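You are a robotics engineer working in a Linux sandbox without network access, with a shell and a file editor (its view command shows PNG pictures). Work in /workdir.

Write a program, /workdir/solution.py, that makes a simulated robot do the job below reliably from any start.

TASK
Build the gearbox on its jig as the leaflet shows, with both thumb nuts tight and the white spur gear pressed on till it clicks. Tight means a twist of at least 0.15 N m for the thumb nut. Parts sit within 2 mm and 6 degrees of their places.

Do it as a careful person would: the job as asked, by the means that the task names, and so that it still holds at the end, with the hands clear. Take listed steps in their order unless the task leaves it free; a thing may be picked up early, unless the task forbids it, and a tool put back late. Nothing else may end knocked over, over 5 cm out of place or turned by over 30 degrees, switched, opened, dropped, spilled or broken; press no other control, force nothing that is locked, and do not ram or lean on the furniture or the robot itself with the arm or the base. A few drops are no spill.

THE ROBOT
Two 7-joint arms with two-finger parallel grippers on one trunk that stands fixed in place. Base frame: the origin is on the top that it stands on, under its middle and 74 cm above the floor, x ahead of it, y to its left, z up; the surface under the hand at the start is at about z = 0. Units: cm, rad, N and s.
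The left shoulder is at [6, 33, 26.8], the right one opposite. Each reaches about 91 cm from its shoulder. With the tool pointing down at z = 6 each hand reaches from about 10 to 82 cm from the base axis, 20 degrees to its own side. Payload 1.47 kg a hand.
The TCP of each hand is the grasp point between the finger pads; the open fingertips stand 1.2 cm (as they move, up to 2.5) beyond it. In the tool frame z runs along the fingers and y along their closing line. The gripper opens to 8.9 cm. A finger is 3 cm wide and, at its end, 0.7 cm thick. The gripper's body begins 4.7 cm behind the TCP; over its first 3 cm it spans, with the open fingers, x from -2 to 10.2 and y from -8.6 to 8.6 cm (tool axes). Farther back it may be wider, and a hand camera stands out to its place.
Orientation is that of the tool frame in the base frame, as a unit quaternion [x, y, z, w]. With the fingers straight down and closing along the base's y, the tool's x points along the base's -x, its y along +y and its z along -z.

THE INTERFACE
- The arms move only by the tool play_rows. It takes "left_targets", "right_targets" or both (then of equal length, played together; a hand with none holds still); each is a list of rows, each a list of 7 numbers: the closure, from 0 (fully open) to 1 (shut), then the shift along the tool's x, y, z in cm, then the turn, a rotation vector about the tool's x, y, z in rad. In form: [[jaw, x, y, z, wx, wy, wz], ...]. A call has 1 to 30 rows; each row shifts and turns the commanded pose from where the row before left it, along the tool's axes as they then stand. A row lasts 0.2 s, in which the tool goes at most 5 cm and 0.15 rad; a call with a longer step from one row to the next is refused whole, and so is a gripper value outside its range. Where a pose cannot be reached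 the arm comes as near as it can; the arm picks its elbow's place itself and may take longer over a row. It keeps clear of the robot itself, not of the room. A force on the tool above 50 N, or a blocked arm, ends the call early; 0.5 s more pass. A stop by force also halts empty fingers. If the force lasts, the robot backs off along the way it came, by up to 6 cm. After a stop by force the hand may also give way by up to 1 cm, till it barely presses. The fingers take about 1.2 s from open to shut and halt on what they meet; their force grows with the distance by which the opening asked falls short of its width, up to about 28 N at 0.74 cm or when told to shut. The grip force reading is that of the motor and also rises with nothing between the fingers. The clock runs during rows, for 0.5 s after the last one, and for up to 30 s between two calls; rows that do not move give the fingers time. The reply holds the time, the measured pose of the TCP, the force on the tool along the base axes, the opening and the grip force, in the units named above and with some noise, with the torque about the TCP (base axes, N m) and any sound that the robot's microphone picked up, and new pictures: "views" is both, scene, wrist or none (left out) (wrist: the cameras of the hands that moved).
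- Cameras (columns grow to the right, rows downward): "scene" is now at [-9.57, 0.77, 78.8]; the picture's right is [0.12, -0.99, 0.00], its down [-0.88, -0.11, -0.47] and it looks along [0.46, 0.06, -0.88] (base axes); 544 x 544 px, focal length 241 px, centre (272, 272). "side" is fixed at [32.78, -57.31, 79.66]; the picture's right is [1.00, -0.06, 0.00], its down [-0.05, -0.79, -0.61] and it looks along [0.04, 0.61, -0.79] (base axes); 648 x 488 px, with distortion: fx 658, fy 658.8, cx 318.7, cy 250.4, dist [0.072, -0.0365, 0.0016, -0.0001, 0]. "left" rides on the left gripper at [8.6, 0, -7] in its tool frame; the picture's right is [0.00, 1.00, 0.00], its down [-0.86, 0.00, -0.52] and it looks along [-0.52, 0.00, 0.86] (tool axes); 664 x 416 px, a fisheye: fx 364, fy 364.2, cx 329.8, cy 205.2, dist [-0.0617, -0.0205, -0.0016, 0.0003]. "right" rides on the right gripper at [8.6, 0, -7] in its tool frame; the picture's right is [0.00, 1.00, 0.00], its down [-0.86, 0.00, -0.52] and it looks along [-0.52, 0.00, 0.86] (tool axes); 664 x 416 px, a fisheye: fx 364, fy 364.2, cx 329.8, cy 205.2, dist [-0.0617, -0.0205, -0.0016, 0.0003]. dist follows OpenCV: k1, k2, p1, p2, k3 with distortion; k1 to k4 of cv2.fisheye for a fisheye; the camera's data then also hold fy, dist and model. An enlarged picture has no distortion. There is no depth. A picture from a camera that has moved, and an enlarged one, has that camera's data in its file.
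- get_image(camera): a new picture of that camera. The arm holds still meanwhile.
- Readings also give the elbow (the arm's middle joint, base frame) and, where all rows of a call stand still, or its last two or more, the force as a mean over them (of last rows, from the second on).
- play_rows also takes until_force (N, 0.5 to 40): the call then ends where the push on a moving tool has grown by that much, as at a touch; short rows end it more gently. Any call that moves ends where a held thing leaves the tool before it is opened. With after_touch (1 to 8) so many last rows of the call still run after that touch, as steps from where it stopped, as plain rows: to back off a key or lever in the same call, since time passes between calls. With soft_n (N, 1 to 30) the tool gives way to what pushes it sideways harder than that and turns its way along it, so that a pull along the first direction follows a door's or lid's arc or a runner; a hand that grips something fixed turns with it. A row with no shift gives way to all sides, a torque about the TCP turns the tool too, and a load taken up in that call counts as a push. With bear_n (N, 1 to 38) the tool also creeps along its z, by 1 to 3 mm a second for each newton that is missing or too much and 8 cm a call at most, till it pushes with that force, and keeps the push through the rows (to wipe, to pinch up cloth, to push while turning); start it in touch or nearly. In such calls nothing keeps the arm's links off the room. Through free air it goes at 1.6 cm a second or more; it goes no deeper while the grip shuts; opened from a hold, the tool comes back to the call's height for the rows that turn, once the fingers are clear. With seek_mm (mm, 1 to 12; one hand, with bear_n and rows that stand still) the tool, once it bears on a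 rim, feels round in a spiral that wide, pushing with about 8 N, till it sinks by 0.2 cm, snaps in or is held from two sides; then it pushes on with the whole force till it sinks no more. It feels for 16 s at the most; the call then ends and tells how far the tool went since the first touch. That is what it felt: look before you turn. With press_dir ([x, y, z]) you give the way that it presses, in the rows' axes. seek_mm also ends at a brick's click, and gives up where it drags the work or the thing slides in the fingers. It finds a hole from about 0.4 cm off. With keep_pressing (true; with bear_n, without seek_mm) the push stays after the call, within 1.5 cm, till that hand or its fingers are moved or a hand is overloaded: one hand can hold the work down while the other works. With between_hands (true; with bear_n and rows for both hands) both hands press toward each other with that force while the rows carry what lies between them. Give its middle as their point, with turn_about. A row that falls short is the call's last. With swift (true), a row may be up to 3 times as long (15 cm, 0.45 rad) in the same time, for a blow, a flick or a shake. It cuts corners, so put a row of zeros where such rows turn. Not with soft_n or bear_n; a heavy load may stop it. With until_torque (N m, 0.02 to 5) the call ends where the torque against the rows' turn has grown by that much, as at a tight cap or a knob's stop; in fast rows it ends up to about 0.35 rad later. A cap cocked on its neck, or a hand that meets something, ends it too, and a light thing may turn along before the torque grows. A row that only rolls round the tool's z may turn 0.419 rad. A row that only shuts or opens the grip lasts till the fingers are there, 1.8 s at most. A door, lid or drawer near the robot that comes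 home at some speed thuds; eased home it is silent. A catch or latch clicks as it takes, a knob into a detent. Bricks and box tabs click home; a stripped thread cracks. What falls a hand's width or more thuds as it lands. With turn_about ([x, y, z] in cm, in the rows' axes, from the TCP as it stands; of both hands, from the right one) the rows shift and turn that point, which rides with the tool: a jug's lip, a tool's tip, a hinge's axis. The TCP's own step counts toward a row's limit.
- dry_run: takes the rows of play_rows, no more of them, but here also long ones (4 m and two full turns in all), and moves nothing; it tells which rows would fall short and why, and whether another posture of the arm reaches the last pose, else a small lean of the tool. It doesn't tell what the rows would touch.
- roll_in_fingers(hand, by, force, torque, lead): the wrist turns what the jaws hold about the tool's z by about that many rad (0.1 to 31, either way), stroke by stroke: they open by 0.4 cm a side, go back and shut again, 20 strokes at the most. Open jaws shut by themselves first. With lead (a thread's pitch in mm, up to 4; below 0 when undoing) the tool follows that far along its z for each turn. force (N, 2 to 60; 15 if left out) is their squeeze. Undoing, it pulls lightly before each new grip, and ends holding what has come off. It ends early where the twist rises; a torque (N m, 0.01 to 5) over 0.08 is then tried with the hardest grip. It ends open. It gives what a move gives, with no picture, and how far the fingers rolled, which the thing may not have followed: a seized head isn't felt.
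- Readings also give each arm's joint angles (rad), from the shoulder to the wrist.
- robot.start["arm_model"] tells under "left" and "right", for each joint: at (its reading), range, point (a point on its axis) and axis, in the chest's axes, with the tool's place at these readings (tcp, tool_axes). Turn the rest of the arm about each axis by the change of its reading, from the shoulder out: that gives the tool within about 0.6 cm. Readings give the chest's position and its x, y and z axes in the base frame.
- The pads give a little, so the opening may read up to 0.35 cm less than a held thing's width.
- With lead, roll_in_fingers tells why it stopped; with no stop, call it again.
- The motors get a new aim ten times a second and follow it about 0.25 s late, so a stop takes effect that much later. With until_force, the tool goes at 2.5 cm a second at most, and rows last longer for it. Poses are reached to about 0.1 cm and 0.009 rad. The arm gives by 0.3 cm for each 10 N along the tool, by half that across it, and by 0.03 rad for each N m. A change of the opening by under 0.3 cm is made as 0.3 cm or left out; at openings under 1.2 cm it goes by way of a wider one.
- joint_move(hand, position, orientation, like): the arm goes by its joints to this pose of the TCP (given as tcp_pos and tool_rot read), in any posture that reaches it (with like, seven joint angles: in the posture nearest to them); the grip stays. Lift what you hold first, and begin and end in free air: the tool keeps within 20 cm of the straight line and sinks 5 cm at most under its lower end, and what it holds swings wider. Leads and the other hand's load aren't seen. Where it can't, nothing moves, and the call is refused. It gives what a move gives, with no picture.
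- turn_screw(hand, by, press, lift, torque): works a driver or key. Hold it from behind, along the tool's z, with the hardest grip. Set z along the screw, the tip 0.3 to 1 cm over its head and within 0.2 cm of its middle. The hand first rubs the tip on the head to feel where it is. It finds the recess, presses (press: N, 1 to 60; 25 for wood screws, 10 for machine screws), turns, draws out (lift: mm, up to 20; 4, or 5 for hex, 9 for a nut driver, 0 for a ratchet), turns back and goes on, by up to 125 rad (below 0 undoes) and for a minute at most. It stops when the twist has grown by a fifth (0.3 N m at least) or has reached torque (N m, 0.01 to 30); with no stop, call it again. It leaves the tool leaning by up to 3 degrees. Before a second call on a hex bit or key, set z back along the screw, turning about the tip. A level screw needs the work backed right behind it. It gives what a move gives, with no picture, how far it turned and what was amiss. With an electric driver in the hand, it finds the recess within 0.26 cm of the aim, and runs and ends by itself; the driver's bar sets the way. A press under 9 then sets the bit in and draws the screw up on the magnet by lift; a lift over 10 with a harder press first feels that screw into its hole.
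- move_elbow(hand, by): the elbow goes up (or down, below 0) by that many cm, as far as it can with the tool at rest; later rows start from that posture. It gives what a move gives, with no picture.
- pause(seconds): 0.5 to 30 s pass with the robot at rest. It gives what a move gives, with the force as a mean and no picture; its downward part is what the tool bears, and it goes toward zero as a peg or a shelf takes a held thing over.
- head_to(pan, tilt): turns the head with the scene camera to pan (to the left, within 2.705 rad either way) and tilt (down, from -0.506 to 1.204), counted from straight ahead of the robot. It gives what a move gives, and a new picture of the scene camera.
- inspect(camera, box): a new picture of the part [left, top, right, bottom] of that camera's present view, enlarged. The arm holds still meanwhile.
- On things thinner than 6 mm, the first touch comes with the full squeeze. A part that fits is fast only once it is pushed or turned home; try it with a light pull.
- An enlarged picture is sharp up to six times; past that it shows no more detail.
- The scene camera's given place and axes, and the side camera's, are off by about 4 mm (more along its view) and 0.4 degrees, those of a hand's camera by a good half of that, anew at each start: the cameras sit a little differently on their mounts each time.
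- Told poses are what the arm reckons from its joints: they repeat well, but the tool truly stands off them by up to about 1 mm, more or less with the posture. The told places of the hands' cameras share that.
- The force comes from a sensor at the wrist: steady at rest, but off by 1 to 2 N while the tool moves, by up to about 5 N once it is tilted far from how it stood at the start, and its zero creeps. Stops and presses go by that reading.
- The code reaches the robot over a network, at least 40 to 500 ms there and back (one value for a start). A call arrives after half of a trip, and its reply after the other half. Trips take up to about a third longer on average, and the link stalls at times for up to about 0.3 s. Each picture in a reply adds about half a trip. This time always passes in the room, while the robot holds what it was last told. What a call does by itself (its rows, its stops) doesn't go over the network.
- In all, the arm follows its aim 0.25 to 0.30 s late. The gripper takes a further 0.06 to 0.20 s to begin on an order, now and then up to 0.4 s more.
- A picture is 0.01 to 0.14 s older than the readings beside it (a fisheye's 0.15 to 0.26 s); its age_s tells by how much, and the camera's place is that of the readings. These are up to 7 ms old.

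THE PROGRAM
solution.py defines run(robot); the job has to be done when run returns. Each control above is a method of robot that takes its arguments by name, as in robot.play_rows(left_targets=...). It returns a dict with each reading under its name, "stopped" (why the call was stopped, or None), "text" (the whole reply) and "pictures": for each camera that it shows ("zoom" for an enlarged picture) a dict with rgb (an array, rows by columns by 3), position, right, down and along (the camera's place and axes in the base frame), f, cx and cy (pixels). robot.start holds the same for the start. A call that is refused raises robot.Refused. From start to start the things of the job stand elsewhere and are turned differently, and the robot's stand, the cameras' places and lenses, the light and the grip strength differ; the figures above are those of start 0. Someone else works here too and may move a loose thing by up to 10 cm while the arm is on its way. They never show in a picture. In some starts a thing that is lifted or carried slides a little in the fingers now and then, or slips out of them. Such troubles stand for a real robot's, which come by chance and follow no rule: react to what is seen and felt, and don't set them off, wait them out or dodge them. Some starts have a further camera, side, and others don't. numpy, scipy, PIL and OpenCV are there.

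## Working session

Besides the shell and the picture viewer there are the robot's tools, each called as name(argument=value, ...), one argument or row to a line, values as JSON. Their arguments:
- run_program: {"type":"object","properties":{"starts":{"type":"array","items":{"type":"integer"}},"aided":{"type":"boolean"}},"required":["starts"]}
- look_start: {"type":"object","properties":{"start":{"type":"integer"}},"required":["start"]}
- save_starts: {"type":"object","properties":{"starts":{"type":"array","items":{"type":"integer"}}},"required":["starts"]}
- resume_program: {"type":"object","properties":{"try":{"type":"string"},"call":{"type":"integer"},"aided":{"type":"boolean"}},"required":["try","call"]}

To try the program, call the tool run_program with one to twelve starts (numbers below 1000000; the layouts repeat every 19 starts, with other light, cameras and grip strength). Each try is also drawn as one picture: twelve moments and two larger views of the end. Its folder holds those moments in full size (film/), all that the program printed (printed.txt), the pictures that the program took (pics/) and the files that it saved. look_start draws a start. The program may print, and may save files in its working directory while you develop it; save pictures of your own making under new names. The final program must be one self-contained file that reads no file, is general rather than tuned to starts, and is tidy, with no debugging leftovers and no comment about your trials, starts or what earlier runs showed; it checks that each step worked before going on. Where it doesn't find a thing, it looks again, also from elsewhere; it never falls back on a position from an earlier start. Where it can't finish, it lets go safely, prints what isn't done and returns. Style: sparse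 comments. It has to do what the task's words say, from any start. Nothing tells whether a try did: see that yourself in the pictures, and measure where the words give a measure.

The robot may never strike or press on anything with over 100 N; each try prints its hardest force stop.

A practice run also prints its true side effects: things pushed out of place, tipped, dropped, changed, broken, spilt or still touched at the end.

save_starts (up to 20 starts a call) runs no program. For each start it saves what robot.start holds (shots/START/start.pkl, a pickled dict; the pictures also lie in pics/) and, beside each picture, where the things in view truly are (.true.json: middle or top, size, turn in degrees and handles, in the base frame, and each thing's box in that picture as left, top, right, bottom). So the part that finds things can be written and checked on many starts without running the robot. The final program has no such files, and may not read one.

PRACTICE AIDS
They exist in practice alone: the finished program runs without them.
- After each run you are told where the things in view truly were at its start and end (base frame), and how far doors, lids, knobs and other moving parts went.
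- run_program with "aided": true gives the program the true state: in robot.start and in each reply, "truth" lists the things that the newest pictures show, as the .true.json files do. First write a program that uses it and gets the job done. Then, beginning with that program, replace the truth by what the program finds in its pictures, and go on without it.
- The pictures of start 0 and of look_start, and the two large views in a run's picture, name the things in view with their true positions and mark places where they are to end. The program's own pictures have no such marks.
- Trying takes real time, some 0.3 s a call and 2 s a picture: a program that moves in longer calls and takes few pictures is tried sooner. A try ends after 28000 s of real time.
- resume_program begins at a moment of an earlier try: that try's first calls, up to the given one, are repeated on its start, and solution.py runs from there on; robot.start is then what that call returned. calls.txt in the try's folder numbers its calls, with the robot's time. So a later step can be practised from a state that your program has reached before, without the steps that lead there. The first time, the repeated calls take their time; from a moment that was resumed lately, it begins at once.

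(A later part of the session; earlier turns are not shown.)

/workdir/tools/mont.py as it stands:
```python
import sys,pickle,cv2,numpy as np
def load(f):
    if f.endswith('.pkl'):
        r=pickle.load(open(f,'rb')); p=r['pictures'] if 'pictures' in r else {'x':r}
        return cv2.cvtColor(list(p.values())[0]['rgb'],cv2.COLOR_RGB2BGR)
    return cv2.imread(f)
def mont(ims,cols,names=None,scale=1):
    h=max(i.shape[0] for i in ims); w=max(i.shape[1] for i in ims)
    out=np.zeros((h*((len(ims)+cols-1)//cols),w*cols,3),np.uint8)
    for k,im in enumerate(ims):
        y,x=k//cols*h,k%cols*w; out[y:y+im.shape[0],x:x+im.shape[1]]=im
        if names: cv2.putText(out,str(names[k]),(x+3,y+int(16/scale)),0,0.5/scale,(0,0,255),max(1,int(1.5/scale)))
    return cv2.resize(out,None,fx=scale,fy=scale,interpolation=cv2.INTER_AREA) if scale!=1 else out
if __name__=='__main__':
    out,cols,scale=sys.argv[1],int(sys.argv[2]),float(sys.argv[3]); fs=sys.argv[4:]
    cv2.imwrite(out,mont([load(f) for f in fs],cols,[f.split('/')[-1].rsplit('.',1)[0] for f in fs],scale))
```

```bash
cd /workdir; W=260 tools/lg 037_start22 670 960 | grep -v '^ *\[[0-9]*\] jm\|plan_grasp'
```

```text
> MOUNT spur gear
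> survey
 [404] t1300 jm r [32.2 3.08 30.8]
 [405] t1303 jm r [36.81 -8.82 46.45]
 [406] t1304 jm r [31.49 -22.49 59.13]
 [407] t1306 jm r [17.66 -33.02 66.13]
 pic408 pic409 pic410 pic411 pic412 pic413 pic414 pic415 pic416 pic417 absorb: gear [16,-19,0.6:1.43 32,-39,0.6:1.21] beari[20,22,0.6:1.48 18,-20,0.6:1.11] top p[] idler[] outpu[] spur [26,-37,2.5:0.74 2,-31,2.0:0.72] beari[] thumb[] input[] unseen 204
 survey: err [0.38 -0.59 0.]
 [418] t1326 jm r [33.05 -37.77 42.47]
 [419] t1328 jm r [26.93 -37.75 11.68]
 pic420 locate: spur [27.83 -40.45 2.52] t117 s0.57 TRUE d[15.83 -23.95 0.52] t0
> take spur [27.83 -40.45 2.52] t117 s2.00
 [421] t1340 jm r [29.13 -40.8 11.71]
 pic422 locate: spur [27.74 -40.77 1.88] t122 s0.55 TRUE d[15.74 -24.27 -0.12] t0
 [423] t1346 jm r [27.82 -41.8 11.71]
 pic424 locate: spur [25.12 -40.53 2.88] t125 s0.40 TRUE d[13.12 -24.03 0.88] t0
> glance [27.83 -40.45 2.52]
 [425] t1352 jm r [27.82 -47.03 20.24]
 pic426 absorb: gear [16,-19,0.6:1.43 32,-39,0.6:1.21] beari[20,22,0.6:1.48 18,-20,0.6:1.11] top p[] idler[] outpu[] spur [2,-31,2.0:0.72 12,-16,2.3:0.70] beari[] thumb[] input[] unseen 171
!! spur gear: the spur gear is not where it was
> recover
 [427] t1359 r [27.78 -47.01 20.3] f [0.1 -0.2 -0.1] w 3.09 
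> MOUNT spur gear
> survey
 [428] t1362 jm r [17.66 -33.02 66.13]
 pic429 pic430 pic431 pic432 pic433 pic434 pic435 pic436 pic437 pic438 absorb: gear [16,-19,0.6:1.43 32,-39,0.6:1.21] beari[20,22,0.6:1.48 18,-20,0.6:1.11] top p[] idler[] outpu[] spur [26,-37,2.5:0.76 2,-31,2.0:0.72] beari[] thumb[] input[] unseen 204
 survey: err [0.38 -0.59 0.]
 [439] t1382 jm r [33.07 -37.85 42.6]
 [440] t1384 jm r [26.94 -37.76 11.68]
 pic441 locate: spur [27.66 -40.48 2.21] t118 s0.58 TRUE d[15.66 -23.98 0.21] t0
> take spur [27.61 -40.48 2.08] t118 s2.00
 [442] t1395 jm r [28.91 -40.83 11.28]
 pic443 locate: spur [27.42 -38.85 1.37] t123 s0.57 TRUE d[15.42 -22.35 -0.63] t0
 [444] t1405 r [28.89 -40.76 11.28] f [-0.1 -0.4 0.5] w 6.09 
 [445] t1407 jm r [29.54 -38.23 9.95]
 pic446 sharpen: spur [27.46 -38.41 2.6] t131 s0.30 TRUE d[15.46 -21.91 0.6] t0
!! spur gear: the spur gear is no longer there
> recover
 [447] t1409 r [29.52 -38.18 9.93] f [0.1 -0.4 -0.2] w 6.09 
> MOUNT spur gear
> take spur [27.65 -38.95 1.76] t123 s2.00
 [448] t1415 jm r [28.91 -39.09 10.63]
 [449] t1416 jm r [28.95 -39.3 10.96]
 pic450 locate: spur [27.83 -40.62 1.94] t123 s0.54 TRUE d[15.83 -24.12 -0.06] t0
 [451] t1422 jm r [27.65 -40.3 10.96]
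 pic452 locate: spur [30.27 -38.24 2.29] t127 s0.45 TRUE d[18.27 -21.74 0.29] t0
> glance [27.65 -38.95 1.76]
 [453] t1428 jm r [27.65 -45.53 19.49]
 pic454 absorb: gear [16,-19,0.6:1.43] beari[20,22,0.6:1.48 18,-20,0.6:1.11] top p[] idler[] outpu[] spur [2,-31,2.0:0.72 14,22,2.8:0.71] beari[] thumb[] input[] unseen 172
!! spur gear: the spur gear is not where it was
> recover
 [455] t1435 r [27.61 -45.5 19.46] f [0.3 0. -0.1] w 6.09 
> MOUNT spur gear
> survey
 [456] t1438 jm r [17.66 -33.02 66.13]
 pic457 pic458 pic459 pic460 pic461 pic462 pic463 pic464 pic465 pic466 absorb: gear [16,-19,0.6:1.43 32,-39,0.6:1.19] beari[20,22,0.6:1.48 18,-20,0.6:1.11] top p[] idler[] outpu[] spur [26,-37,2.5:0.74 2,-31,2.0:0.72] beari[] thumb[] input[] unseen 204
 survey: err [0.38 -0.59 0.]
 [467] t1457 jm r [33.06 -37.69 42.55]
 [468] t1459 jm r [26.93 -37.69 11.68]
 pic469 locate: spur [27.64 -38.69 2.2] t117 s0.57 TRUE d[15.64 -22.19 0.2] t0
> take spur [27.59 -38.68 2.08] t117 s2.00
 [470] t1469 jm r [28.89 -39.03 11.28]
 pic471 locate: spur [27.61 -40.58 1.66] t122 s0.54 TRUE d[15.61 -24.08 -0.34] t0
 [472] t1476 jm r [28.27 -37.51 11.28]
 pic473 locate: spur [27.09 -39.8 1.34] t111 s0.51 TRUE d[15.09 -23.3 -0.66] t0
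> glance [27.59 -38.68 2.08]
 [474] t1481 jm r [30.88 -32.98 19.81]
 pic475 absorb: gear [16,-19,0.6:1.43] beari[20,22,0.6:1.48 18,-20,0.6:1.11] top p[] idler[] outpu[] spur [2,-31,2.0:0.72 18,-52,2.2:0.72] beari[] thumb[] input[] unseen 173
!! spur gear: the spur gear is not where it was
> recover
 [476] t1488 r [30.85 -32.94 19.77] f [-0.1 -0.5 -0.2] w 6.09 
> MOUNT spur gear
> survey
 [477] t1491 jm r [17.66 -33.02 66.13]
 pic478 pic479 pic480 pic481 pic482 pic483 pic484 pic485 pic486 pic487 absorb: gear [16,-19,0.6:1.43 32,-39,0.6:1.18] beari[20,22,0.6:1.48 18,-20,0.6:1.11] top p[] idler[] outpu[] spur [2,-31,1.9:0.75 26,-37,2.5:0.73] beari[] thumb[] input[] unseen 204
 survey: err [0.38 -0.59 0.]
 [488] t1512 jm r [9.18 -14.02 47.11]
 [489] t1514 jm r [-5.62 -23.98 27.73]
 [490] t1516 jm r [-5.62 -23.98 19.73]
 pic491 locate: spur [-0.2 -30.25 1.8] t47 s0.36 TRUE d[-12.2 -13.75 -0.2] t0
 [492] t1522 jm r [18.1 -21.38 19.]
 [493] t1524 jm r [25.29 -36.07 11.68]
 pic494 locate: spur [25.99 -36.81 3.22] t82 s0.47 TRUE d[13.99 -20.31 1.22] t0
 [495] t1530 jm r [26.81 -36.71 11.68]
 pic496 locate: spur [27.45 -39.71 2.] t115 s0.54 TRUE d[15.45 -23.21 0.] t0
> glance [19.15 1.57 0.6]
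 [497] t1535 jm r [30.7 -17.34 17.27]
 [498] t1537 jm r [5.33 5.27 15.83]
 pic499 absorb: gear [16,-19,0.6:1.43 32,-39,0.6:1.18] beari[20,22,0.6:1.48 18,-20,0.6:1.11] top p[] idler[] outpu[] spur [14,17,2.5:0.73 18,-52,2.2:0.72] beari[] thumb[] input[] unseen 191
> glance [23.15 -2.43 0.6]
 [500] t1546 jm r [24.85 3.92 18.32]
 pic501 absorb: gear [16,-19,0.6:1.43 32,-39,0.6:1.18] beari[20,22,0.6:1.48 18,-20,0.6:1.11] top p[] idler[] outpu[] spur [14,17,2.5:0.73 22,-13,3.3:0.73] beari[] thumb[] input[] unseen 172
> glance [13.15 35.57 0.6]
 [502] t1556 jm r [26.97 31.86 15.83]
 pic503 absorb: gear [16,-19,0.6:1.43 21,19,0.6:1.33] beari[20,22,0.6:1.48 18,-20,0.6:1.11] top p[] idler[] outpu[] spur [12,30,2.2:0.75 14,17,2.5:0.73] beari[] thumb[] input[] unseen 125
> glance [13.15 -36.43 0.6]
 [504] t1564 jm r [36.5 21.9 23.99]
 [505] t1566 jm r [42.57 9.06 30.37]
 [506] t1567 jm r [44.36 -4.88 34.41]
 [507] t1569 jm r [42.1 -17.98 35.71]
 [508] t1571 jm r [36.81 -28.4 34.25]
 [509] t1572 jm r [30.12 -35.2 30.4]
 [510] t1574 jm r [23.88 -38.15 24.81]
 [511] t1576 jm r [19.5 -38.14 18.32]
 pic512 absorb: gear [16,-19,0.6:1.43 21,19,0.6:1.33] beari[20,22,0.6:1.48 18,-20,0.6:1.11] top p[] idler[] outpu[] spur [12,30,2.2:0.75 14,17,2.5:0.73] beari[] thumb[] input[] unseen 87
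 [513] t1582 jm r [31.96 -15.32 27.75]
 [514] t1584 jm r [19.5 22.32 20.13]
 pic515 locate: spur [9.23 29.46 -0.03] t40 s0.41 TRUE d[-2.77 45.96 -2.03] t0
 [516] t1590 jm r [15.61 17.29 11.7]
 pic517 locate: spur [15.4 17.93 -1.42] t16 s0.29 TRUE d[3.4 34.43 -3.42] t0
 [518] t1595 jm r [20.6 9.83 13.61]
 [519] t1597 jm r [23.58 1.94 14.55]
 [520] t1598 jm r [24.53 -5.8 14.19]
 [521] t1599 jm r [23.16 -12.19 12.48]
 pic522 locate: spur [20.51 -13.16 6.83] t46 s0.25 TRUE d[8.51 3.34 4.83] t0
 [523] t1605 jm r [30.86 -34.41 13.36]
 [524] t1606 jm r [19.75 -51.6 11.43]
 pic525 locate: spur [15.92 -53.52 2.53] t129 s0.56 TRUE d[3.92 -37.02 0.53] t0
 [526] t1612 jm r [18.74 -52.91 11.43]
 pic527 locate: spur [16.02 -53.64 1.41] t107 s0.49 TRUE d[4.02 -37.14 -0.59] t0
> glance [19.15 1.57 0.6]
 [528] t1619 jm r [41.84 -39.04 19.81]
 [529] t1621 jm r [31.54 8.71 15.83]
 pic530 absorb: gear [16,-19,0.6:1.43 21,19,0.6:1.33] beari[20,22,0.6:1.48 18,-20,0.6:1.11] top p[] idler[] outpu[] spur [17,18,2.1:0.72 5,2,1.9:0.71] beari[] thumb[] input[] unseen 857
> glance [17.15 -10.43 0.6]
 [531] t1628 jm r [29.72 4.01 17.47]
 [532] t1629 jm r [27.9 -0.52 18.5]
 [533] t1631 jm r [23.5 -8.73 18.32]
 pic534 absorb: gear [16,-19,0.6:1.43 21,19,0.6:1.33] beari[20,22,0.6:1.48 18,-20,0.6:1.18] top p[] idler[] outpu[] spur [12,-17,2.1:0.78 17,18,2.1:0.72] beari[] thumb[] input[] unseen 716
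> take spur [12.14 -16.52 2.14] t4 s0.78
 [535] t1649 jm r [32.27 -17.57 46.24]
 [536] t1651 jm r [17.66 -33.02 66.13]
 [537] t1652 jm l [41.12 6.34 46.38]
 [538] t1654 jm l [18.55 -16.51 9.7]
 pic539 locate: spur [11.93 -16.49 1.87] t1 s0.64 TRUE d[-0.07 0.01 -0.13] t0
 [540] t1679 l [18.55 -16.52 9.66] f [0.5 0.1 -1.2] w 3.12 
 [541] t1681 jm l [12.66 -15.86 9.71]
 pic542 sharpen: spur [11.92 -16.49 1.86] t0 s0.63 TRUE d[-0.08 0.01 -0.14] t0
> close [12.28 -16.18 4.53]
 [543] t1688 l [12.3 -16.18 4.53] f [0.6 -0.4 -0.8] w 3.15 {uf4.5}
 [544] t1689 l [12.31 -16.22 4.62] f [0.3 -0.5 0.8] w 1.68 
 [545] t1692 l [12.26 -16.14 7.56] f [1. 0.1 -1.6] w 1.68 {uf12}
 [546] t1693 l [12.25 -16.19 10.5] f [0.5 -0.5 -1.3] w 1.68 
> insert spur gear
 pic547 check_hold: in tool [0.21 0.03 3.52] axis [-0.2 -0.02 -0.98] s0.54 TRUE d[-0.01 -0.11 -0.09] t0
 insert: False
> put_down
 pic548 check_hold: in tool [0.21 0.01 3.52] axis [-0.2 -0.02 -0.98] s0.55 TRUE d[-0.02 -0.11 -0.1] t0
 [549] t1698 jm l [29.52 -22.11 10.5]
 [550] t1704 l [29.65 -22.09 3.46] f [0.6 -0.1 -1.] w 1.68 {uf3} STOP29
 [551] t1706 pause r [17.63 -32.96 66.15] f [0.1 -0.9 0.2] w 6.09 {seconds: 0.6}
 [552] t1707 l [29.65 -22.1 3.45] f [0.5 -0.2 -1.5] w 2.67 
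 [553] t1709 l [29.96 -21.73 5.9] f [0.6 -0.3 -1.5] w 2.67 
 [554] t1710 l [29.94 -21.72 9.73] f [0.6 -0.1 -1.4] w 2.67 
!! spur gear: the spur gear had to be set down
> recover
 [555] t1711 l [29.95 -21.74 9.74] f [0.6 -0.4 -1.6] w 2.67 
> MOUNT spur gear
> take spur [29.28 -22.42 0.76] t0 s2.00
 [556] t1713 jm l [30.22 -21.45 9.96]
 pic557 locate: spur [29.33 -22.36 0.69] t0 s0.76 TRUE d[0.03 0.04 -0.11] t0
 [558] t1718 l [30.19 -21.43 9.93] f [0.3 -0.1 -1.] w 3.09 
 [559] t1721 jm l [29.35 -22.32 9.5]
 pic560 sharpen: spur [29.32 -22.33 0.71] t0 s0.71 TRUE d[0.02 0.07 -0.09] t0
> close [29.34 -22.34 3.24]
 [561] t1728 l [29.37 -22.31 3.23] f [1.4 -0.3 -1.4] w 3.09 {uf4.5}
 [562] t1729 l [29.38 -22.31 3.27] f [1.3 -0.1 -0.7] w 1.68 
 [563] t1732 l [29.36 -22.35 6.25] f [0.6 0. -1.3] w 1.68 {uf12}
 [564] t1734 l [29.36 -22.31 10.32] f [0.5 -0.1 -1.] w 1.68 
> insert spur gear
 pic565 check_hold: in tool [-0.04 -0.03 3.32] axis [-0.01 0.01 -1.] s0.60 TRUE d[0.01 0.04 -0.1] t0
 [566] t1736 jm l [27.38 -16.4 13.16]
 [567] t1738 jm l [25.11 -9.65 14.56]
 [568] t1739 jm l [22.62 -2.43 14.4]
 [569] t1740 jm l [19.58 4.58 12.72]
 [570] t1741 l [19.56 4.55 12.22] f [0.5 -0.1 -0.9] w 1.68 {uf5}
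 pic571 check_hold: in tool [-0.06 -0. 3.31] axis [-0. -0.01 -1.] s0.47 TRUE d[-0.01 -0.01 0.01] t0
 assembly: d [-0.01 -0.03 0.01] yaw -0.0010
 line_up: goal [19.55 4.52 9.93]
 [572] t1744 l [19.57 4.57 11.6] f [0.4 0. -0.6] w 1.68 {uf5}
 [573] t1747 l [19.6 4.49 10.77] f [0.1 0.1 -0.9] w 1.68 {uf3.5} STOP11
 [574] t1748 pause r [17.63 -32.96 66.15] f [0.1 -0.8 0.3] w 6.09 {seconds: 0.6}
 [575] t1752 l [19.57 4.46 10.] f [0.7 0.3 2.6] w 1.68 {bear_n: 4, soft_n: 2}
 insert: True
 [576] t1756 l [19.61 4.44 9.77] f [-0.9 1.5 20.8] w 1.68 {bear_n: 20, soft_n: 2} heard: snap
 [577] t1758 l [19.55 4.57 9.77] f [0.9 -2.7 4.8] w 1.68 {bear_n: 1.5}
 press_spur: True
 [578] t1760 l [19.55 4.57 9.76] f [0.4 -0.3 -1.5] w 2.67 
 [579] t1761 l [19.39 4.89 10.98] f [0.1 0.5 -0.8] w 2.67 
 [580] t1763 l [19.41 4.84 15.12] f [0.5 0. -1.3] w 2.67 
> in_place spur gear
 pic581 assembly: d [-0. -0.05 0.01] yaw 0.0005
 height_on_seat: -0.07 spur [19.49 4.6 7.34] t0 s0.72 TRUE d[-0.01 0. -0.06] t0
 mount: DONE
 [582] t1766 jm l [33.34 14.8 44.94]
 [583] t1767 jm l [17.68 33. 66.13]
real 2512
```

```bash
cd /workdir; cat tools/pics.py; python3 tools/pics.py 3 0.8 037_start22:408,409,420,426,534,539; sed -n 1,222p src/d_parts.py | grep -n "SPUR\|WHITE" 
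```

```text
import pickle,glob,cv2,sys,numpy as np
sys.path.insert(0,'/workdir/tools')
from mont import mont
def getpic(f):
    d=pickle.load(open(f,'rb')); d['pic']['rgb']=cv2.imdecode(d['pic']['rgb'],1); d['file']=f; return d
def pics(run,tag=None,cam=None):
    out=[]
    for f in sorted(glob.glob('/workdir/runs/%s/p[0-9]*.pkl'%run)):
        d=pickle.load(open(f,'rb'))
        if (tag is None or tag in d['tag']) and (cam is None or d['cam'] in cam): out.append(getpic(f))
    return out
def bgr(d): return np.ascontiguousarray(d['pic']['rgb'][...,::-1])
def label(d): return d['file'].split('/')[-2][4:].replace('start','s')+' '+d['file'][-8:-4].lstrip('0')
if __name__=='__main__':
    cols,scale=int(sys.argv[1]),float(sys.argv[2]); D=[]
    for a in sys.argv[3:]:
        run,sel=a.split(':')
        D+=[getpic('/workdir/runs/%s/p%04d.pkl'%(run,int(n))) for n in sel.split(',')] if sel[0].isdigit() else pics(run,sel)
    cv2.imwrite('/workdir/view/a.png',mont([bgr(d) for d in D],cols,[label(d) for d in D],scale))
5:YELLOW, GREEN, BLUE, RED, GREY, WHITE, DARK, STEEL = range(8)
140:SPUR = Kind('spur gear', [drum(0.85, 0, 1.6), drum(2.36, 0, 0.6)],
157:               [np.c_[SLOPE[:, 2] * z + y * Y[None], WHITE, 1] for z in (1, 8, 15, 22, 28) for y in np.linspace(-20, 20, 9)], [],
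158:               [patch(WHITE, [-2], np.linspace(-18, 18, 9), 0), patch(WHITE, [3], (-24, 24), 5), patch(WHITE, [8], (-24, 24), 14)])
```

View /workdir/view/a.png

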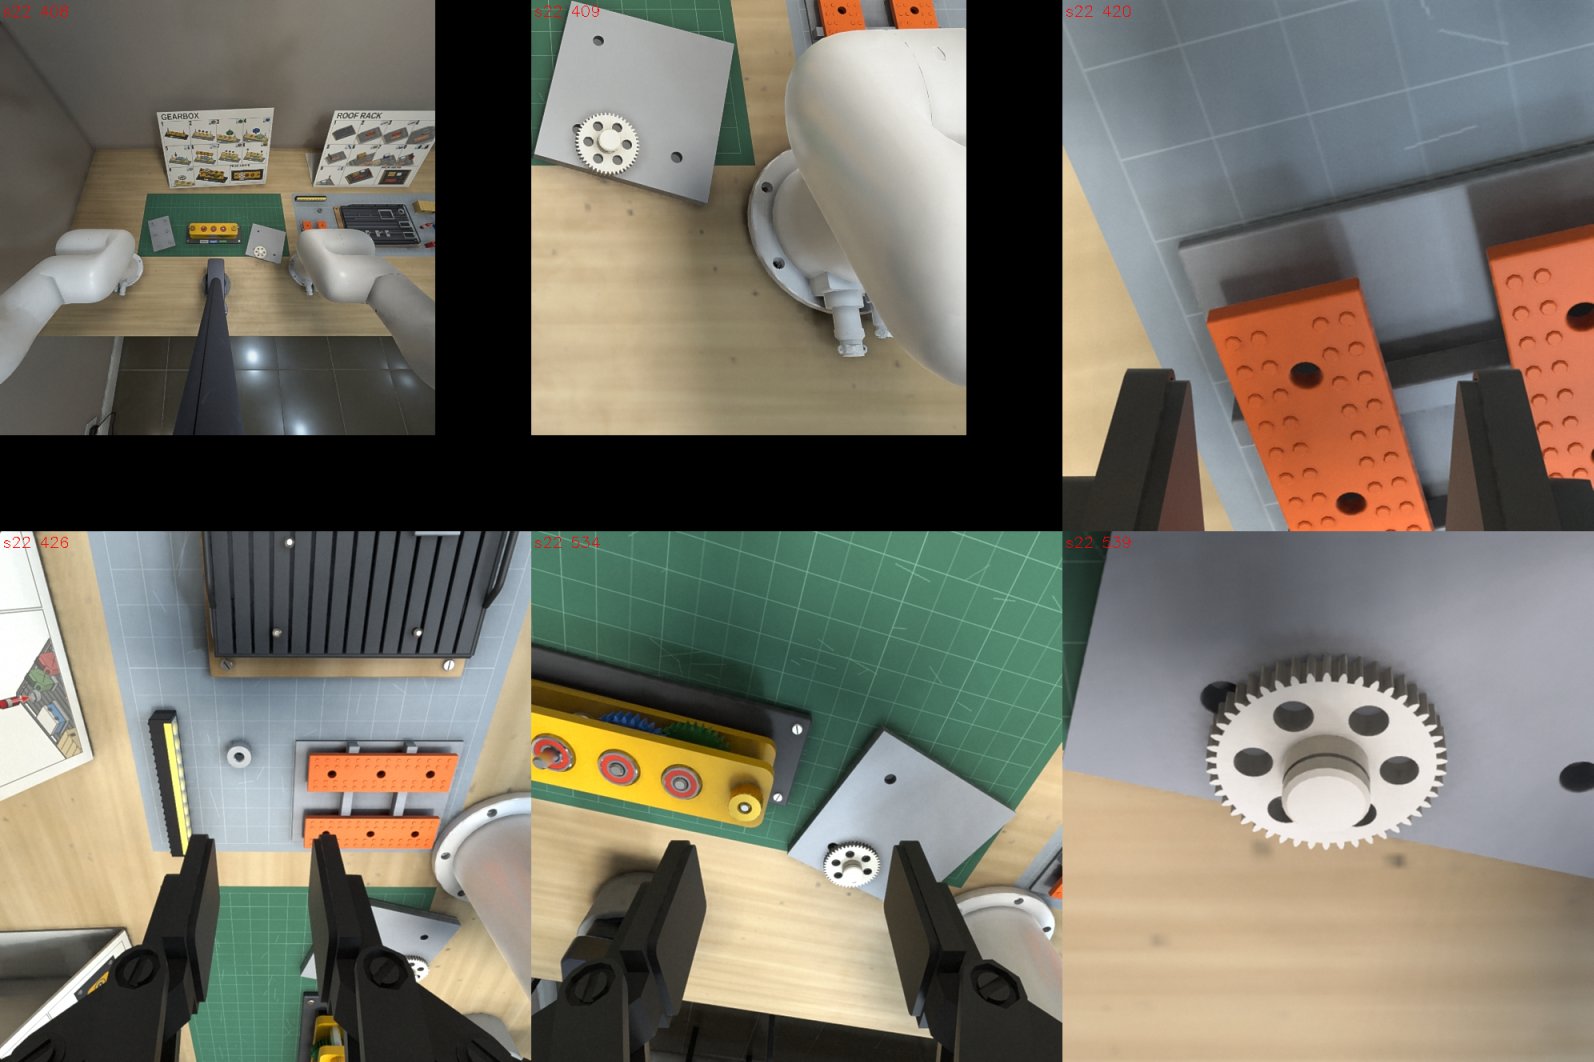

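```bash
cd /workdir; cat src/e_vision.py
```

```text
# ---------------------------------------------------------------- seeing

NOTHING = np.zeros((0, 16))


def ramp(v, low, high):
    return np.clip((v - low) / (high - low), 0, 1)


def smoothed(image, sigma):
    return cv2.GaussianBlur(image, (0, 0), sigma)


def sample(image, uv):
    flat = uv.reshape(-1, uv.shape[-2], 2).astype(np.float32)
    return cv2.remap(image, flat, None, cv2.INTER_LINEAR).reshape(uv.shape[:-1] + image.shape[2:])


def doubled(t):
    """The normal to an image direction, at twice its angle, so that its sign does not matter."""
    t = unit(t)
    return np.stack([t[..., 1] ** 2 - t[..., 0] ** 2, -2 * t[..., 0] * t[..., 1]], -1)


class View:
    """A pinhole picture with its camera. A hand's camera is placed by that hand's calibration."""

    def __init__(self, picture, arm=None):
        self.rgb, self.f, self.arm = picture['rgb'], picture['f'], arm
        self.centre = np.array([picture['cx'], picture['cy']]) - 0.5
        self.size = np.array(self.rgb.shape[1::-1])
        self.eye = np.array(picture['position'], float)
        self.axes = Rotation.from_matrix(np.array([picture['right'], picture['down'], picture['along']]).T).as_matrix()
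        self.blockers = np.zeros((0, 3)), np.zeros(0)
        self.tint, self.cache = 0.3, {}
        if arm is not None:
            self.tool = arm.p.copy(), self.axes @ CAMERA_AXES.T
            self.place()

    def place(self):
        self.eye, self.axes = self.arm.camera(*self.tool)

    def project(self, points):
        v = (points - self.eye) @ self.axes
        return self.f * v[..., :2] / np.maximum(v[..., 2:], 0.1) + self.centre

    def ground(self, uv, z):
        ray = np.c_[(uv - self.centre) / self.f, np.ones(len(uv))] @ self.axes.T
        return self.eye + ray * (z - self.eye[2]) / np.minimum(ray[:, 2:], -1e-3)

    def scale(self, point):
        return self.f / max((point - self.eye) @ self.axes[:, 2], 1)

    def lines_up(self, a, b, within):
        return norm(self.project(a.middle) - self.project(b.middle)) < within * self.scale(a.middle)

    def sees(self, points, cover=NOTHING):
        uv = self.project(points)
        return (((uv > 2) & (uv < self.size - 3)).all(1) & ~hidden(points, self.eye, cover)
                & ~behind_balls(points, self.eye, *self.blockers))

    def colours(self):
        if 'colours' not in self.cache:
            rgb = smoothed(self.rgb.astype(np.float32), 1.0)
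            logs = np.log(rgb + 6)
            u, v, light = logs[..., 0] - logs[..., 1], logs[..., 1] - logs[..., 2], rgb.max(2) / np.median(rgb.max(2))
            grey = ramp(np.hypot(u, v - 0.03), 0.24, 0.14)
            self.cache['colours'] = [
                ramp(v - 0.5 * np.minimum(u, 0.25), 0.3, 0.46) * ramp(u, -0.16, -0.06) * ramp(u, 0.6, 0.45),
                ramp(v + 0.3 * u, 0.08, 0.2) * ramp(u, -0.1, -0.2),
                ramp(v, -0.2, -0.33) * ramp(u, -0.15, -0.3), ramp(u, 0.38, 0.58) * ramp(v, 0.55, 0.35),
                grey, ramp(np.hypot(u, v - 0.03), 0.34, 0.24) * ramp(light, 1.1, 1.35), grey * ramp(light, 1.1, 0.8),
                grey * ramp(rgb.max(2) / np.percentile(rgb.max(2), 90), 0.33, 0.48)]
        return self.cache['colours']

    def slopes(self, sigma):
        """Edge strength by direction, and the same evened out so that faint edges count like bold ones."""
        sigma = 1.5 ** max(0, round(np.log(sigma / 0.8) / np.log(1.5))) * 0.8
        if sigma not in self.cache:
            image = smoothed(np.sqrt(self.rgb.astype(np.float32) + 4), sigma)
            gx, gy = (cv2.Sobel(image, cv2.CV_32F, *d) for d in ((1, 0), (0, 1)))
            xx, yy, xy = dot(gx, gx), dot(gy, gy), dot(gx, gy)
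            raw = np.dstack([xx - yy, 2 * xy]) / np.float32(max(np.percentile(xx + yy, 40), 0.02 / sigma ** 2))
            strength = norm(raw)
            peak = smoothed(cv2.dilate(strength, np.ones((int(3 * sigma) | 1,) * 2, np.uint8)), sigma / 2)
            self.cache[sigma] = raw, raw / (peak + 8)[..., None]
        return self.cache[sigma]

    def pooled(self, grain, point, kind):
        """Edge directions and the colours of a kind of thing, spread over `grain` cm at the depth of a point."""
        scale = self.scale(point)
        fine, pool = max(0.8, 0.022 * scale, 0.2 * grain * scale), 1.3 ** round(np.log(grain * scale) / np.log(1.3))
        shrink, used = max(1, int(pool / 1.5)), {int(c) for c in np.r_[kind.paint, kind.halo][:, 3]}

        def small(m):
            whole = m[:len(m) // shrink * shrink, :m.shape[1] // shrink * shrink]
            return cv2.resize(whole, None, fx=1 / shrink, fy=1 / shrink, interpolation=cv2.INTER_AREA)

        if ('edges', pool) not in self.cache:
            field = smoothed(small(self.slopes(fine)[1]), pool / shrink) * np.float32(np.hypot(pool, fine) / fine)
            self.cache['edges', pool] = field / np.maximum(1, norm(field) / 0.9)[..., None]
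        for c in used:
            if (c, pool) not in self.cache:
                self.cache[c, pool] = smoothed(2 * small(self.colours()[c]) - 1, 0.5 * pool / shrink)
        return shrink, self.cache['edges', pool], {c: self.cache[c, pool] for c in used}


def weights(view, edges, paint):
    """Shares of edges and paint in a score. A thing that shows little cannot score in full."""
    return edges[:, 6] / (edges[:, 6].sum() + 15), view.tint * paint[:, 4] / (np.abs(paint[:, 4]).sum() + 3)


def distinct(along, weight):
    """Edge directions less most of their mean, so that mere stripes do not score."""
    return along - 0.7 * (weight @ along)[..., None, :]


def scores(thing, views, grain, shifts, turns, spins, cover=NOTHING):
    """How well the thing matches the pictures after each of some small moves."""
    total, kind = 0, thing.kind
    R = rot(turns) @ thing.R
    for view in views:
        edges, spinning, paint = thing.features(view, cover)
        shrink, field, colours = view.pooled(grain, thing.middle, kind)
        we, wp = weights(view, edges, paint)

        def pixels(points, R):
            return (view.project((points - kind.middle) @ R.swapaxes(1, 2) + (thing.middle + shifts)[:, None]) + 0.5) / shrink - 0.5

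        spun = R @ rot(spins[:, None] * Z)
        uv, ahead = (np.concatenate([pixels(points[spinning], spun), pixels(points[~spinning], R)], 1)
                     for points in (edges[:, :3], edges[:, :3] + 0.02 * edges[:, 3:6]))
        if len(edges):
            total = total + dot(sample(field, uv), distinct(doubled(ahead - uv), we)) @ we
        for c in np.unique(paint[:, 3]):
            some = paint[:, 3] == c
            total = total + sample(colours[int(c)], pixels(paint[some, :3], R)) @ wp[some]
    return total / len(views) + np.zeros(len(shifts))


def climb(thing, views, spread, grains, cover=NOTHING, axes=np.eye(3), tries=160):
    """Moves the thing to where it matches best, by trying ever smaller random moves."""
    random, kind = np.random.default_rng(0), thing.kind
    shape = np.diag(np.r_[spread, 0.5 * kind.period] ** 2 + 1e-12)
    for n, grain in enumerate(grains):
        moves = random.multivariate_normal(np.zeros(7), shape, tries)
        moves[0] = 0
        if n < len(grains) // 2:
            moves[1::3, 6] = (random.random(len(moves[1::3])) - 0.5) * kind.period
        shifts, turns = moves[:, :3] @ axes.T, moves[:, 3:6] @ axes.T
        if kind.round:
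            turns -= np.outer(turns @ thing.axis, thing.axis)
        score = scores(thing, views, grain, shifts, turns, moves[:, 6], cover)
        best = np.argsort(-score)[:tries // 10]
        top = best[0]
        share = np.exp((score[best] - score[top]) / (0.5 * (score[top] - score[best[-1]]) + 1e-6))
        share /= share.sum()
        spin = moves[top, 6] + share @ np.clip(wrap(moves[best, 6] - moves[top, 6], kind.period + 1e-9), -0.1 * kind.period, 0.1 * kind.period)
        thing = thing.shifted(share @ shifts[best], share @ turns[best], spin)
        thing.score = score[top]
        shape = 0.45 * shape + 0.55 * np.cov(moves[best].T)
    return thing


def guesses(kind, views, point, radius, attitudes, heights=(0.0,), keep=6):
    """Likely poses near a point, by matching the thing in each attitude at every place."""
    grain = max(kind.grain, 1.2 / views[0].scale(point))
    steps = np.arange(-radius, radius + 1e-6, grain)
    depths = np.array([kind.depth(R) for R in attitudes])
    levels = np.arange(depths.min() + heights[0], depths.max() + heights[-1] + 2 * grain, 1.5 * grain)
    grid = np.stack(np.meshgrid(levels, point[0] + steps, point[1] + steps, indexing='ij'), -1)[..., [1, 2, 0]]
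    middle = np.r_[point[:2], depths[0] + np.mean(heights)]
    crops = []
    for view in views:
        shrink, field, colours = view.pooled(grain, middle, kind)
        step, at = 0.8 * grain * view.scale(middle), view.project(middle)
        offsets = np.round((view.project(grid) - at) / step).astype(int)
        half = int(1.5 * kind.size / (0.8 * grain)) + 1
        span = min(np.abs(offsets).max(), 200)
        line = np.arange(-half - span, half + span + 1) * step
        uv = (at + np.stack(np.meshgrid(line, line), -1) + 0.5) / shrink - 0.5
        used = [int(c) for c in np.unique(kind.paint[:, 3])]
        layers = [*cv2.split(sample(field, uv)), *(sample(colours[c], uv) for c in used)]
        index = np.clip(offsets + span, 0, 2 * span) @ [1, 2 * span + 1]
        crops.append((view, step, at, half, used, layers, index))
    found = []
    for R, depth in zip(attitudes, depths):
        some = np.nonzero((levels > depth + heights[0] - 0.76 * grain) & (levels < depth + heights[-1] + 0.76 * grain))[0]
        centre = np.r_[point[:2], levels[some].mean()]
        thing, total = Thing(kind, centre - R @ kind.middle, R), 0
        for view, step, at, half, used, layers, index in crops:
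            edges, _, paint = thing.features(view)
            we, wp = weights(view, edges, paint)
            points = np.r_[edges[:, :3], paint[:, :3], edges[:, :3] + 0.02 * edges[:, 3:6]] @ R.T + thing.p
            uv, n = (view.project(points) - view.project(centre)) / step, len(edges)
            cells = np.clip(np.round(uv).astype(int) + half, 0, 2 * half) @ [1, 2 * half + 1]
            along = distinct(doubled(uv[-n:] - uv[:n]), we) * we[:, None]
            parts = [(cells[:n], along[:, 0]), (cells[:n], along[:, 1])] + [(cells[n:-n], wp * (paint[:, 3] == c)) for c in used]
            match = sum(cv2.matchTemplate(layer, np.bincount(*part, (2 * half + 1) ** 2).reshape(2 * half + 1, -1).astype(np.float32),
                                          cv2.TM_CCORR) for layer, part in zip(layers, parts))
            total = total + match.ravel()[index[some]] / len(views)
        for _ in range(2):
            best = np.unravel_index(total.argmax(), total.shape)
            place = grid[some[best[0]], best[1], best[2]]
            found.append(Thing(kind, place - R @ kind.middle, R, total[best]))
            total[:, norm(grid[0, ..., :2] - place[:2]) < 1.2] = -1
    found.sort(key=lambda t: -t.score)
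    kept = []
    for thing in found:
        if len(kept) < keep and all(not views[0].lines_up(thing, k, 0.8) or thing.axis @ k.axis < 0.88 for k in kept):
            kept.append(thing)
    return kept


def settle(thing, views, spread, cover=NOTHING, axes=np.eye(3), reaches=(0.12, 0.08, 0.05, 0.04), calibrate=None):
    """Fits the thing's edges to those in the pictures. Its score becomes the share of them that are there."""
    spread = np.r_[spread, thing.kind.period, [0.3] * 3 + [0.006] * 3 if calibrate else [0] * 6] + 1e-7
    gone = np.r_[np.zeros(7), calibrate.mount if calibrate else np.zeros(6)]
    for reach in reaches:
        rows, misses, trust, shares = [], [], [], []
        for view in views:
            edges, spinning, _ = thing.features(view, cover)
            if len(edges) < 5:
                shares.append(0)
                continue
            points, along = edges[:, :3] @ thing.R.T + thing.p, edges[:, 3:6] @ thing.R.T
            uv, scale = view.project(points), view.scale(thing.middle)
            t = unit(view.project(points + 0.01 * along) - uv)
            n, far = t[:, ::-1] * [1, -1], max(reach * scale, 1.6)
            raw, even = view.slopes(max(far / 5, 0.012 * scale))
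            d = np.linspace(-1.2 * far, 1.2 * far, 25)
            where = uv[:, None] + d[:, None] * n[:, None]
            profile = np.sqrt(np.maximum(dot(sample(raw, where), doubled(t)[:, None]), 0))
            crests = (profile[:, 1:-1] >= profile[:, 2:]) & (profile[:, 1:-1] > profile[:, :-2])
            i, j = np.arange(len(uv)), (crests * np.sqrt(profile[:, 1:-1]) * np.exp(-(d[1:-1] / far) ** 2)).argmax(1) + 1
            a, b, c = profile[i, j - 1], profile[i, j], profile[i, j + 1]
            miss = (d[j] + (d[1] - d[0]) * np.clip(0.5 * (a - c) / np.minimum(a - 2 * b + c, -1e-6), -1, 1)) / far
            clear = ramp(dot(sample(even, where)[i, j], doubled(t)), 0.1, 0.5) * crests.any(1) * edges[:, 6]
            v = (points - view.eye) @ view.axes
            g = np.c_[n, -dot(n, v[:, :2]) / v[:, 2]] @ view.axes.T * view.f / v[:, 2:] / far
            turn = np.cross(points - thing.middle, g)
            spin = turn @ thing.axis
            if thing.kind.round:
                turn = turn - np.outer(spin, thing.axis)
            camera = -np.c_[g @ view.tool[1], np.cross(points - view.eye, g) @ view.tool[1]] if calibrate else np.zeros((len(g), 6))
            rows.append(np.c_[g @ axes, turn @ axes, spin * spinning, camera])
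            misses.append(miss)
            trust.append(clear)
            shares.append(clear @ np.exp(-(miss / 0.7) ** 2) / (edges[:, 6].sum() + 5))
        if not rows:
            thing.score, thing.shares = 0, shares
            return thing
        J, miss, trust = np.vstack(rows), np.concatenate(misses), np.concatenate(trust)
        step = np.zeros(13)
        for _ in range(5):
            w = 2 * trust / (1 + ((miss - J @ step) / 0.45) ** 2) ** 2
            step = np.linalg.solve(J.T @ (J * w[:, None]) + np.diag(spread ** -2), J.T @ (w * miss) - gone / spread ** 2)
        gone += step
        turn = axes @ step[3:6]
        thing = thing.shifted(axes @ step[:3], turn - thing.kind.round * (turn @ thing.axis) * thing.axis, step[6])
        thing.score, thing.shares = np.mean(shares), shares
        if calibrate:
            calibrate.mount = calibrate.mount + step[7:]
            for view in views:
                view.place()
    return thing


def overhead(views, low, high, scale):
    """Pictures from one place, joined into one that looks straight down on a part of the bench."""
    eye = views[0].eye
    xs, ys = np.arange(high[0], low[0], -1 / scale), np.arange(high[1], low[1], -1 / scale)
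    strips, blank = [], np.median(views[0].rgb, (0, 1))
    for some in np.array_split(xs, 12):
        floor = np.stack([*np.meshgrid(some, ys, indexing='ij'), np.zeros((len(some), len(ys)))], -1)
        rgb, weight = 0, 0
        for view in views:
            uv = view.project(floor)
            inside = np.clip(np.minimum(uv, view.size - 1 - uv).min(-1, keepdims=True), 0, 40) ** 2 * (view.f / 100) ** 6
            rgb, weight = rgb + inside * sample(view.rgb, uv), weight + inside
        strips.append((np.where(weight > 0, rgb / (weight + 1e-9), blank).astype(np.uint8), weight[..., 0] > 0))
    rgb, covered = (np.concatenate(v) for v in zip(*strips))
    joined = View(dict(rgb=rgb, f=scale * eye[2], position=eye, right=-Y, down=-X, along=-Z,
                       cx=(high[1] - eye[1]) * scale + 0.5, cy=(high[0] - eye[0]) * scale + 0.5))
    joined.blockers, joined.covered, joined.tint = views[0].blockers, covered, 0.8
    return joined


def hints(kind, view, cover, fallen):
    """Places where an overhead picture has a patch of the thing's colour, or for a grey gear, much fine detail; and how much."""
    scale = view.f / view.eye[2]
    if kind in (INPUT, SPUR):
        field, sigma = view.slopes(0.06 * scale)[0], 0.55 * kind.solids[:, 3].max() * scale
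        field = field / (norm(field) + 10)[..., None] * cv2.erode(view.covered.astype(np.uint8), np.ones((9, 9)))[..., None]
        if fallen:
            heat = smoothed(norm(field) * (1 - np.max(view.colours()[:GREY], 0)), sigma) - 0.5 * smoothed(norm(field), 3 * sigma)
        else:
            heat = smoothed(norm(field), sigma) - norm(smoothed(field, sigma))
    else:
        colour, sigma = view.colours()[int(kind.paint[0, 3])], min(0.45 * kind.size, 2.5) * scale
        heat = smoothed(colour, sigma) - 0.9 * smoothed(colour, 2.2 * sigma)
    width = int(max(kind.size, 2) * scale) | 1
    v, u = np.nonzero((heat == cv2.dilate(heat, np.ones((width, width), np.uint8))) & (heat > 0.07))
    places = np.c_[view.ground(np.c_[u, v], 1.2 if fallen else kind.height / 2), heat[v, u]][np.argsort(-heat[v, u])]
    return places[view.sees(places[:, :3], cover)]


def scout(kind, view, cover, others=(), upset=False):
    """Things of a kind in an overhead picture, the likeliest first: those that stand or lean, or else those fallen over."""
    fallen = upset and kind is INPUT
    found, places = [], hints(kind, view, cover, fallen)
    for other in others:
        if other.kind.round and other.kind is not kind and other.score > 0.9:
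            apart = norm(view.project(places[:, :3]) - view.project(other.middle)) / view.scale(other.p)
            places = places[apart > (min(other.kind.size + 0.4, 2.8) if fallen else 0.7 * other.kind.size)]
    if fallen:  # From afar, a steel gear on its side is little more than a patch of stripes.
        lying = [guesses(kind, [view], place[:3], 0.6, leanings(90), keep=1)[0].R for place in places[:5]]
        return [Thing(kind, place[:3] - 2.2 * R[:, 2], R, place[3] + 0.12) for place, R in zip(places, lying)]
    attitudes = [R for R in kind.attitudes if (R[2, 2] < 0.75) == upset]
    for point in places[:40 if kind is INPUT else 14 if kind.size < 3 else 6, :3] if attitudes else ():
        for guess in guesses(kind, [view], point, 0.6 * kind.size + 0.3, attitudes, keep=2):
            spread = [0.2, 0.2, 0.1] + ([0.15] * 3 if kind.round else [0, 0, 0.04])
            found.append(climb(guess, [view], spread, kind.grain * np.array([1, 1, 0.8, 0.6, 0.5, 0.5]), tries=100))
            found[-1].score -= 0.1 * min(tilt_of(found[-1].axis), 1.2) * kind.round
    kept = []
    for thing in sorted(found, key=lambda t: -t.score):
        if all(norm(thing.middle - k.middle) > max(1.9, 0.7 * kind.size) for k in kept):
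            kept.append(thing)
    return kept


def refine(thing, views, cover, spread=(0.15,) * 6, axes=np.eye(3)):
    return climb(thing, views, spread, thing.kind.grain * np.array([1, 1, 0.8, 0.7, 0.6, 0.5, 0.4, 0.4]), cover, axes)


def rated(thing, view, cover):
    """The thing, with a score from 0 to 1 for how surely the picture shows it just so."""
    still = np.zeros((1, 3))
    match = scores(thing, [view], 0.4 * thing.kind.grain, still, still, np.zeros(1), cover)[0]
    return Thing(thing.kind, thing.p, thing.R, (thing.score + match) / 2)


def sharpen(thing, views, cover):
    """Fits a thing to all pictures, then closely to the last: the arm stands a little differently for each."""
    ray, depth = frame(thing.middle - views[-1].eye, X), 0.3
    if len(views) > 1:
        thing, depth = refine(refine(thing, views, cover), views[-1:], cover, [0.12, 0.12] + [0.02] * 4, ray), 0.05
    thing = settle(thing, views[-1:], [0.15, 0.15, depth] + [0.1] * 3, cover, ray, (0.14, 0.1, 0.07, 0.05, 0.04))
    if thing.kind in (BEARING, NUT) and thing.axis[2] < 0:
        thing = thing.shifted(0, PI * thing.R[:, 0])
    return rated(thing, views[-1], cover)


def locate(lead, view, radius, heights, cover):
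    """The best match for a thing near where it was thought to be."""

    def merit(thing):
        return thing.score - 0.7 * max(thing.sunk(cover) - 0.15, 0)

    kind, views = lead.kind, [view]
    axes = frame(lead.middle - view.eye, X) if kind.round else np.eye(3)
    spread = [0.15, 0.15, 0.4, 0.15, 0.15, 0.15] if kind.round else [0.15, 0.15, 0.15, 0.05, 0.08, 0.03]
    found, tilts = [lead], np.round([R[2, 2] for R in kind.attitudes], 2)
    for tilt in np.unique(tilts):
        found += guesses(kind, views, lead.middle, radius, np.array(kind.attitudes)[tilts == tilt], heights, 3)
    found = [climb(t, views, spread, kind.grain * np.array([1, 1, 0.8, 0.7]), cover, axes, 100) for t in found]
    found = [refine(t, views, cover, spread, axes) for t in sorted(found, key=merit)[-10:]]
    best = max(found, key=merit)
    widest = best.p + best.R @ kind.solids[kind.solids[:, 3].argmax(), :3]
    over = rot(PI * best.R[:, 1])
    found += [refine(t, views, cover, spread, axes) for t in (best, best.carried(widest - over @ widest, over))]
    found = [sharpen(t, views, cover) for t in found if merit(t) > merit(best) - 0.15]
    best = max(found, key=lambda t: merit(t) + 0.03 * t.axis[2])
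    return Thing(kind, best.p, best.R, merit(best))
```

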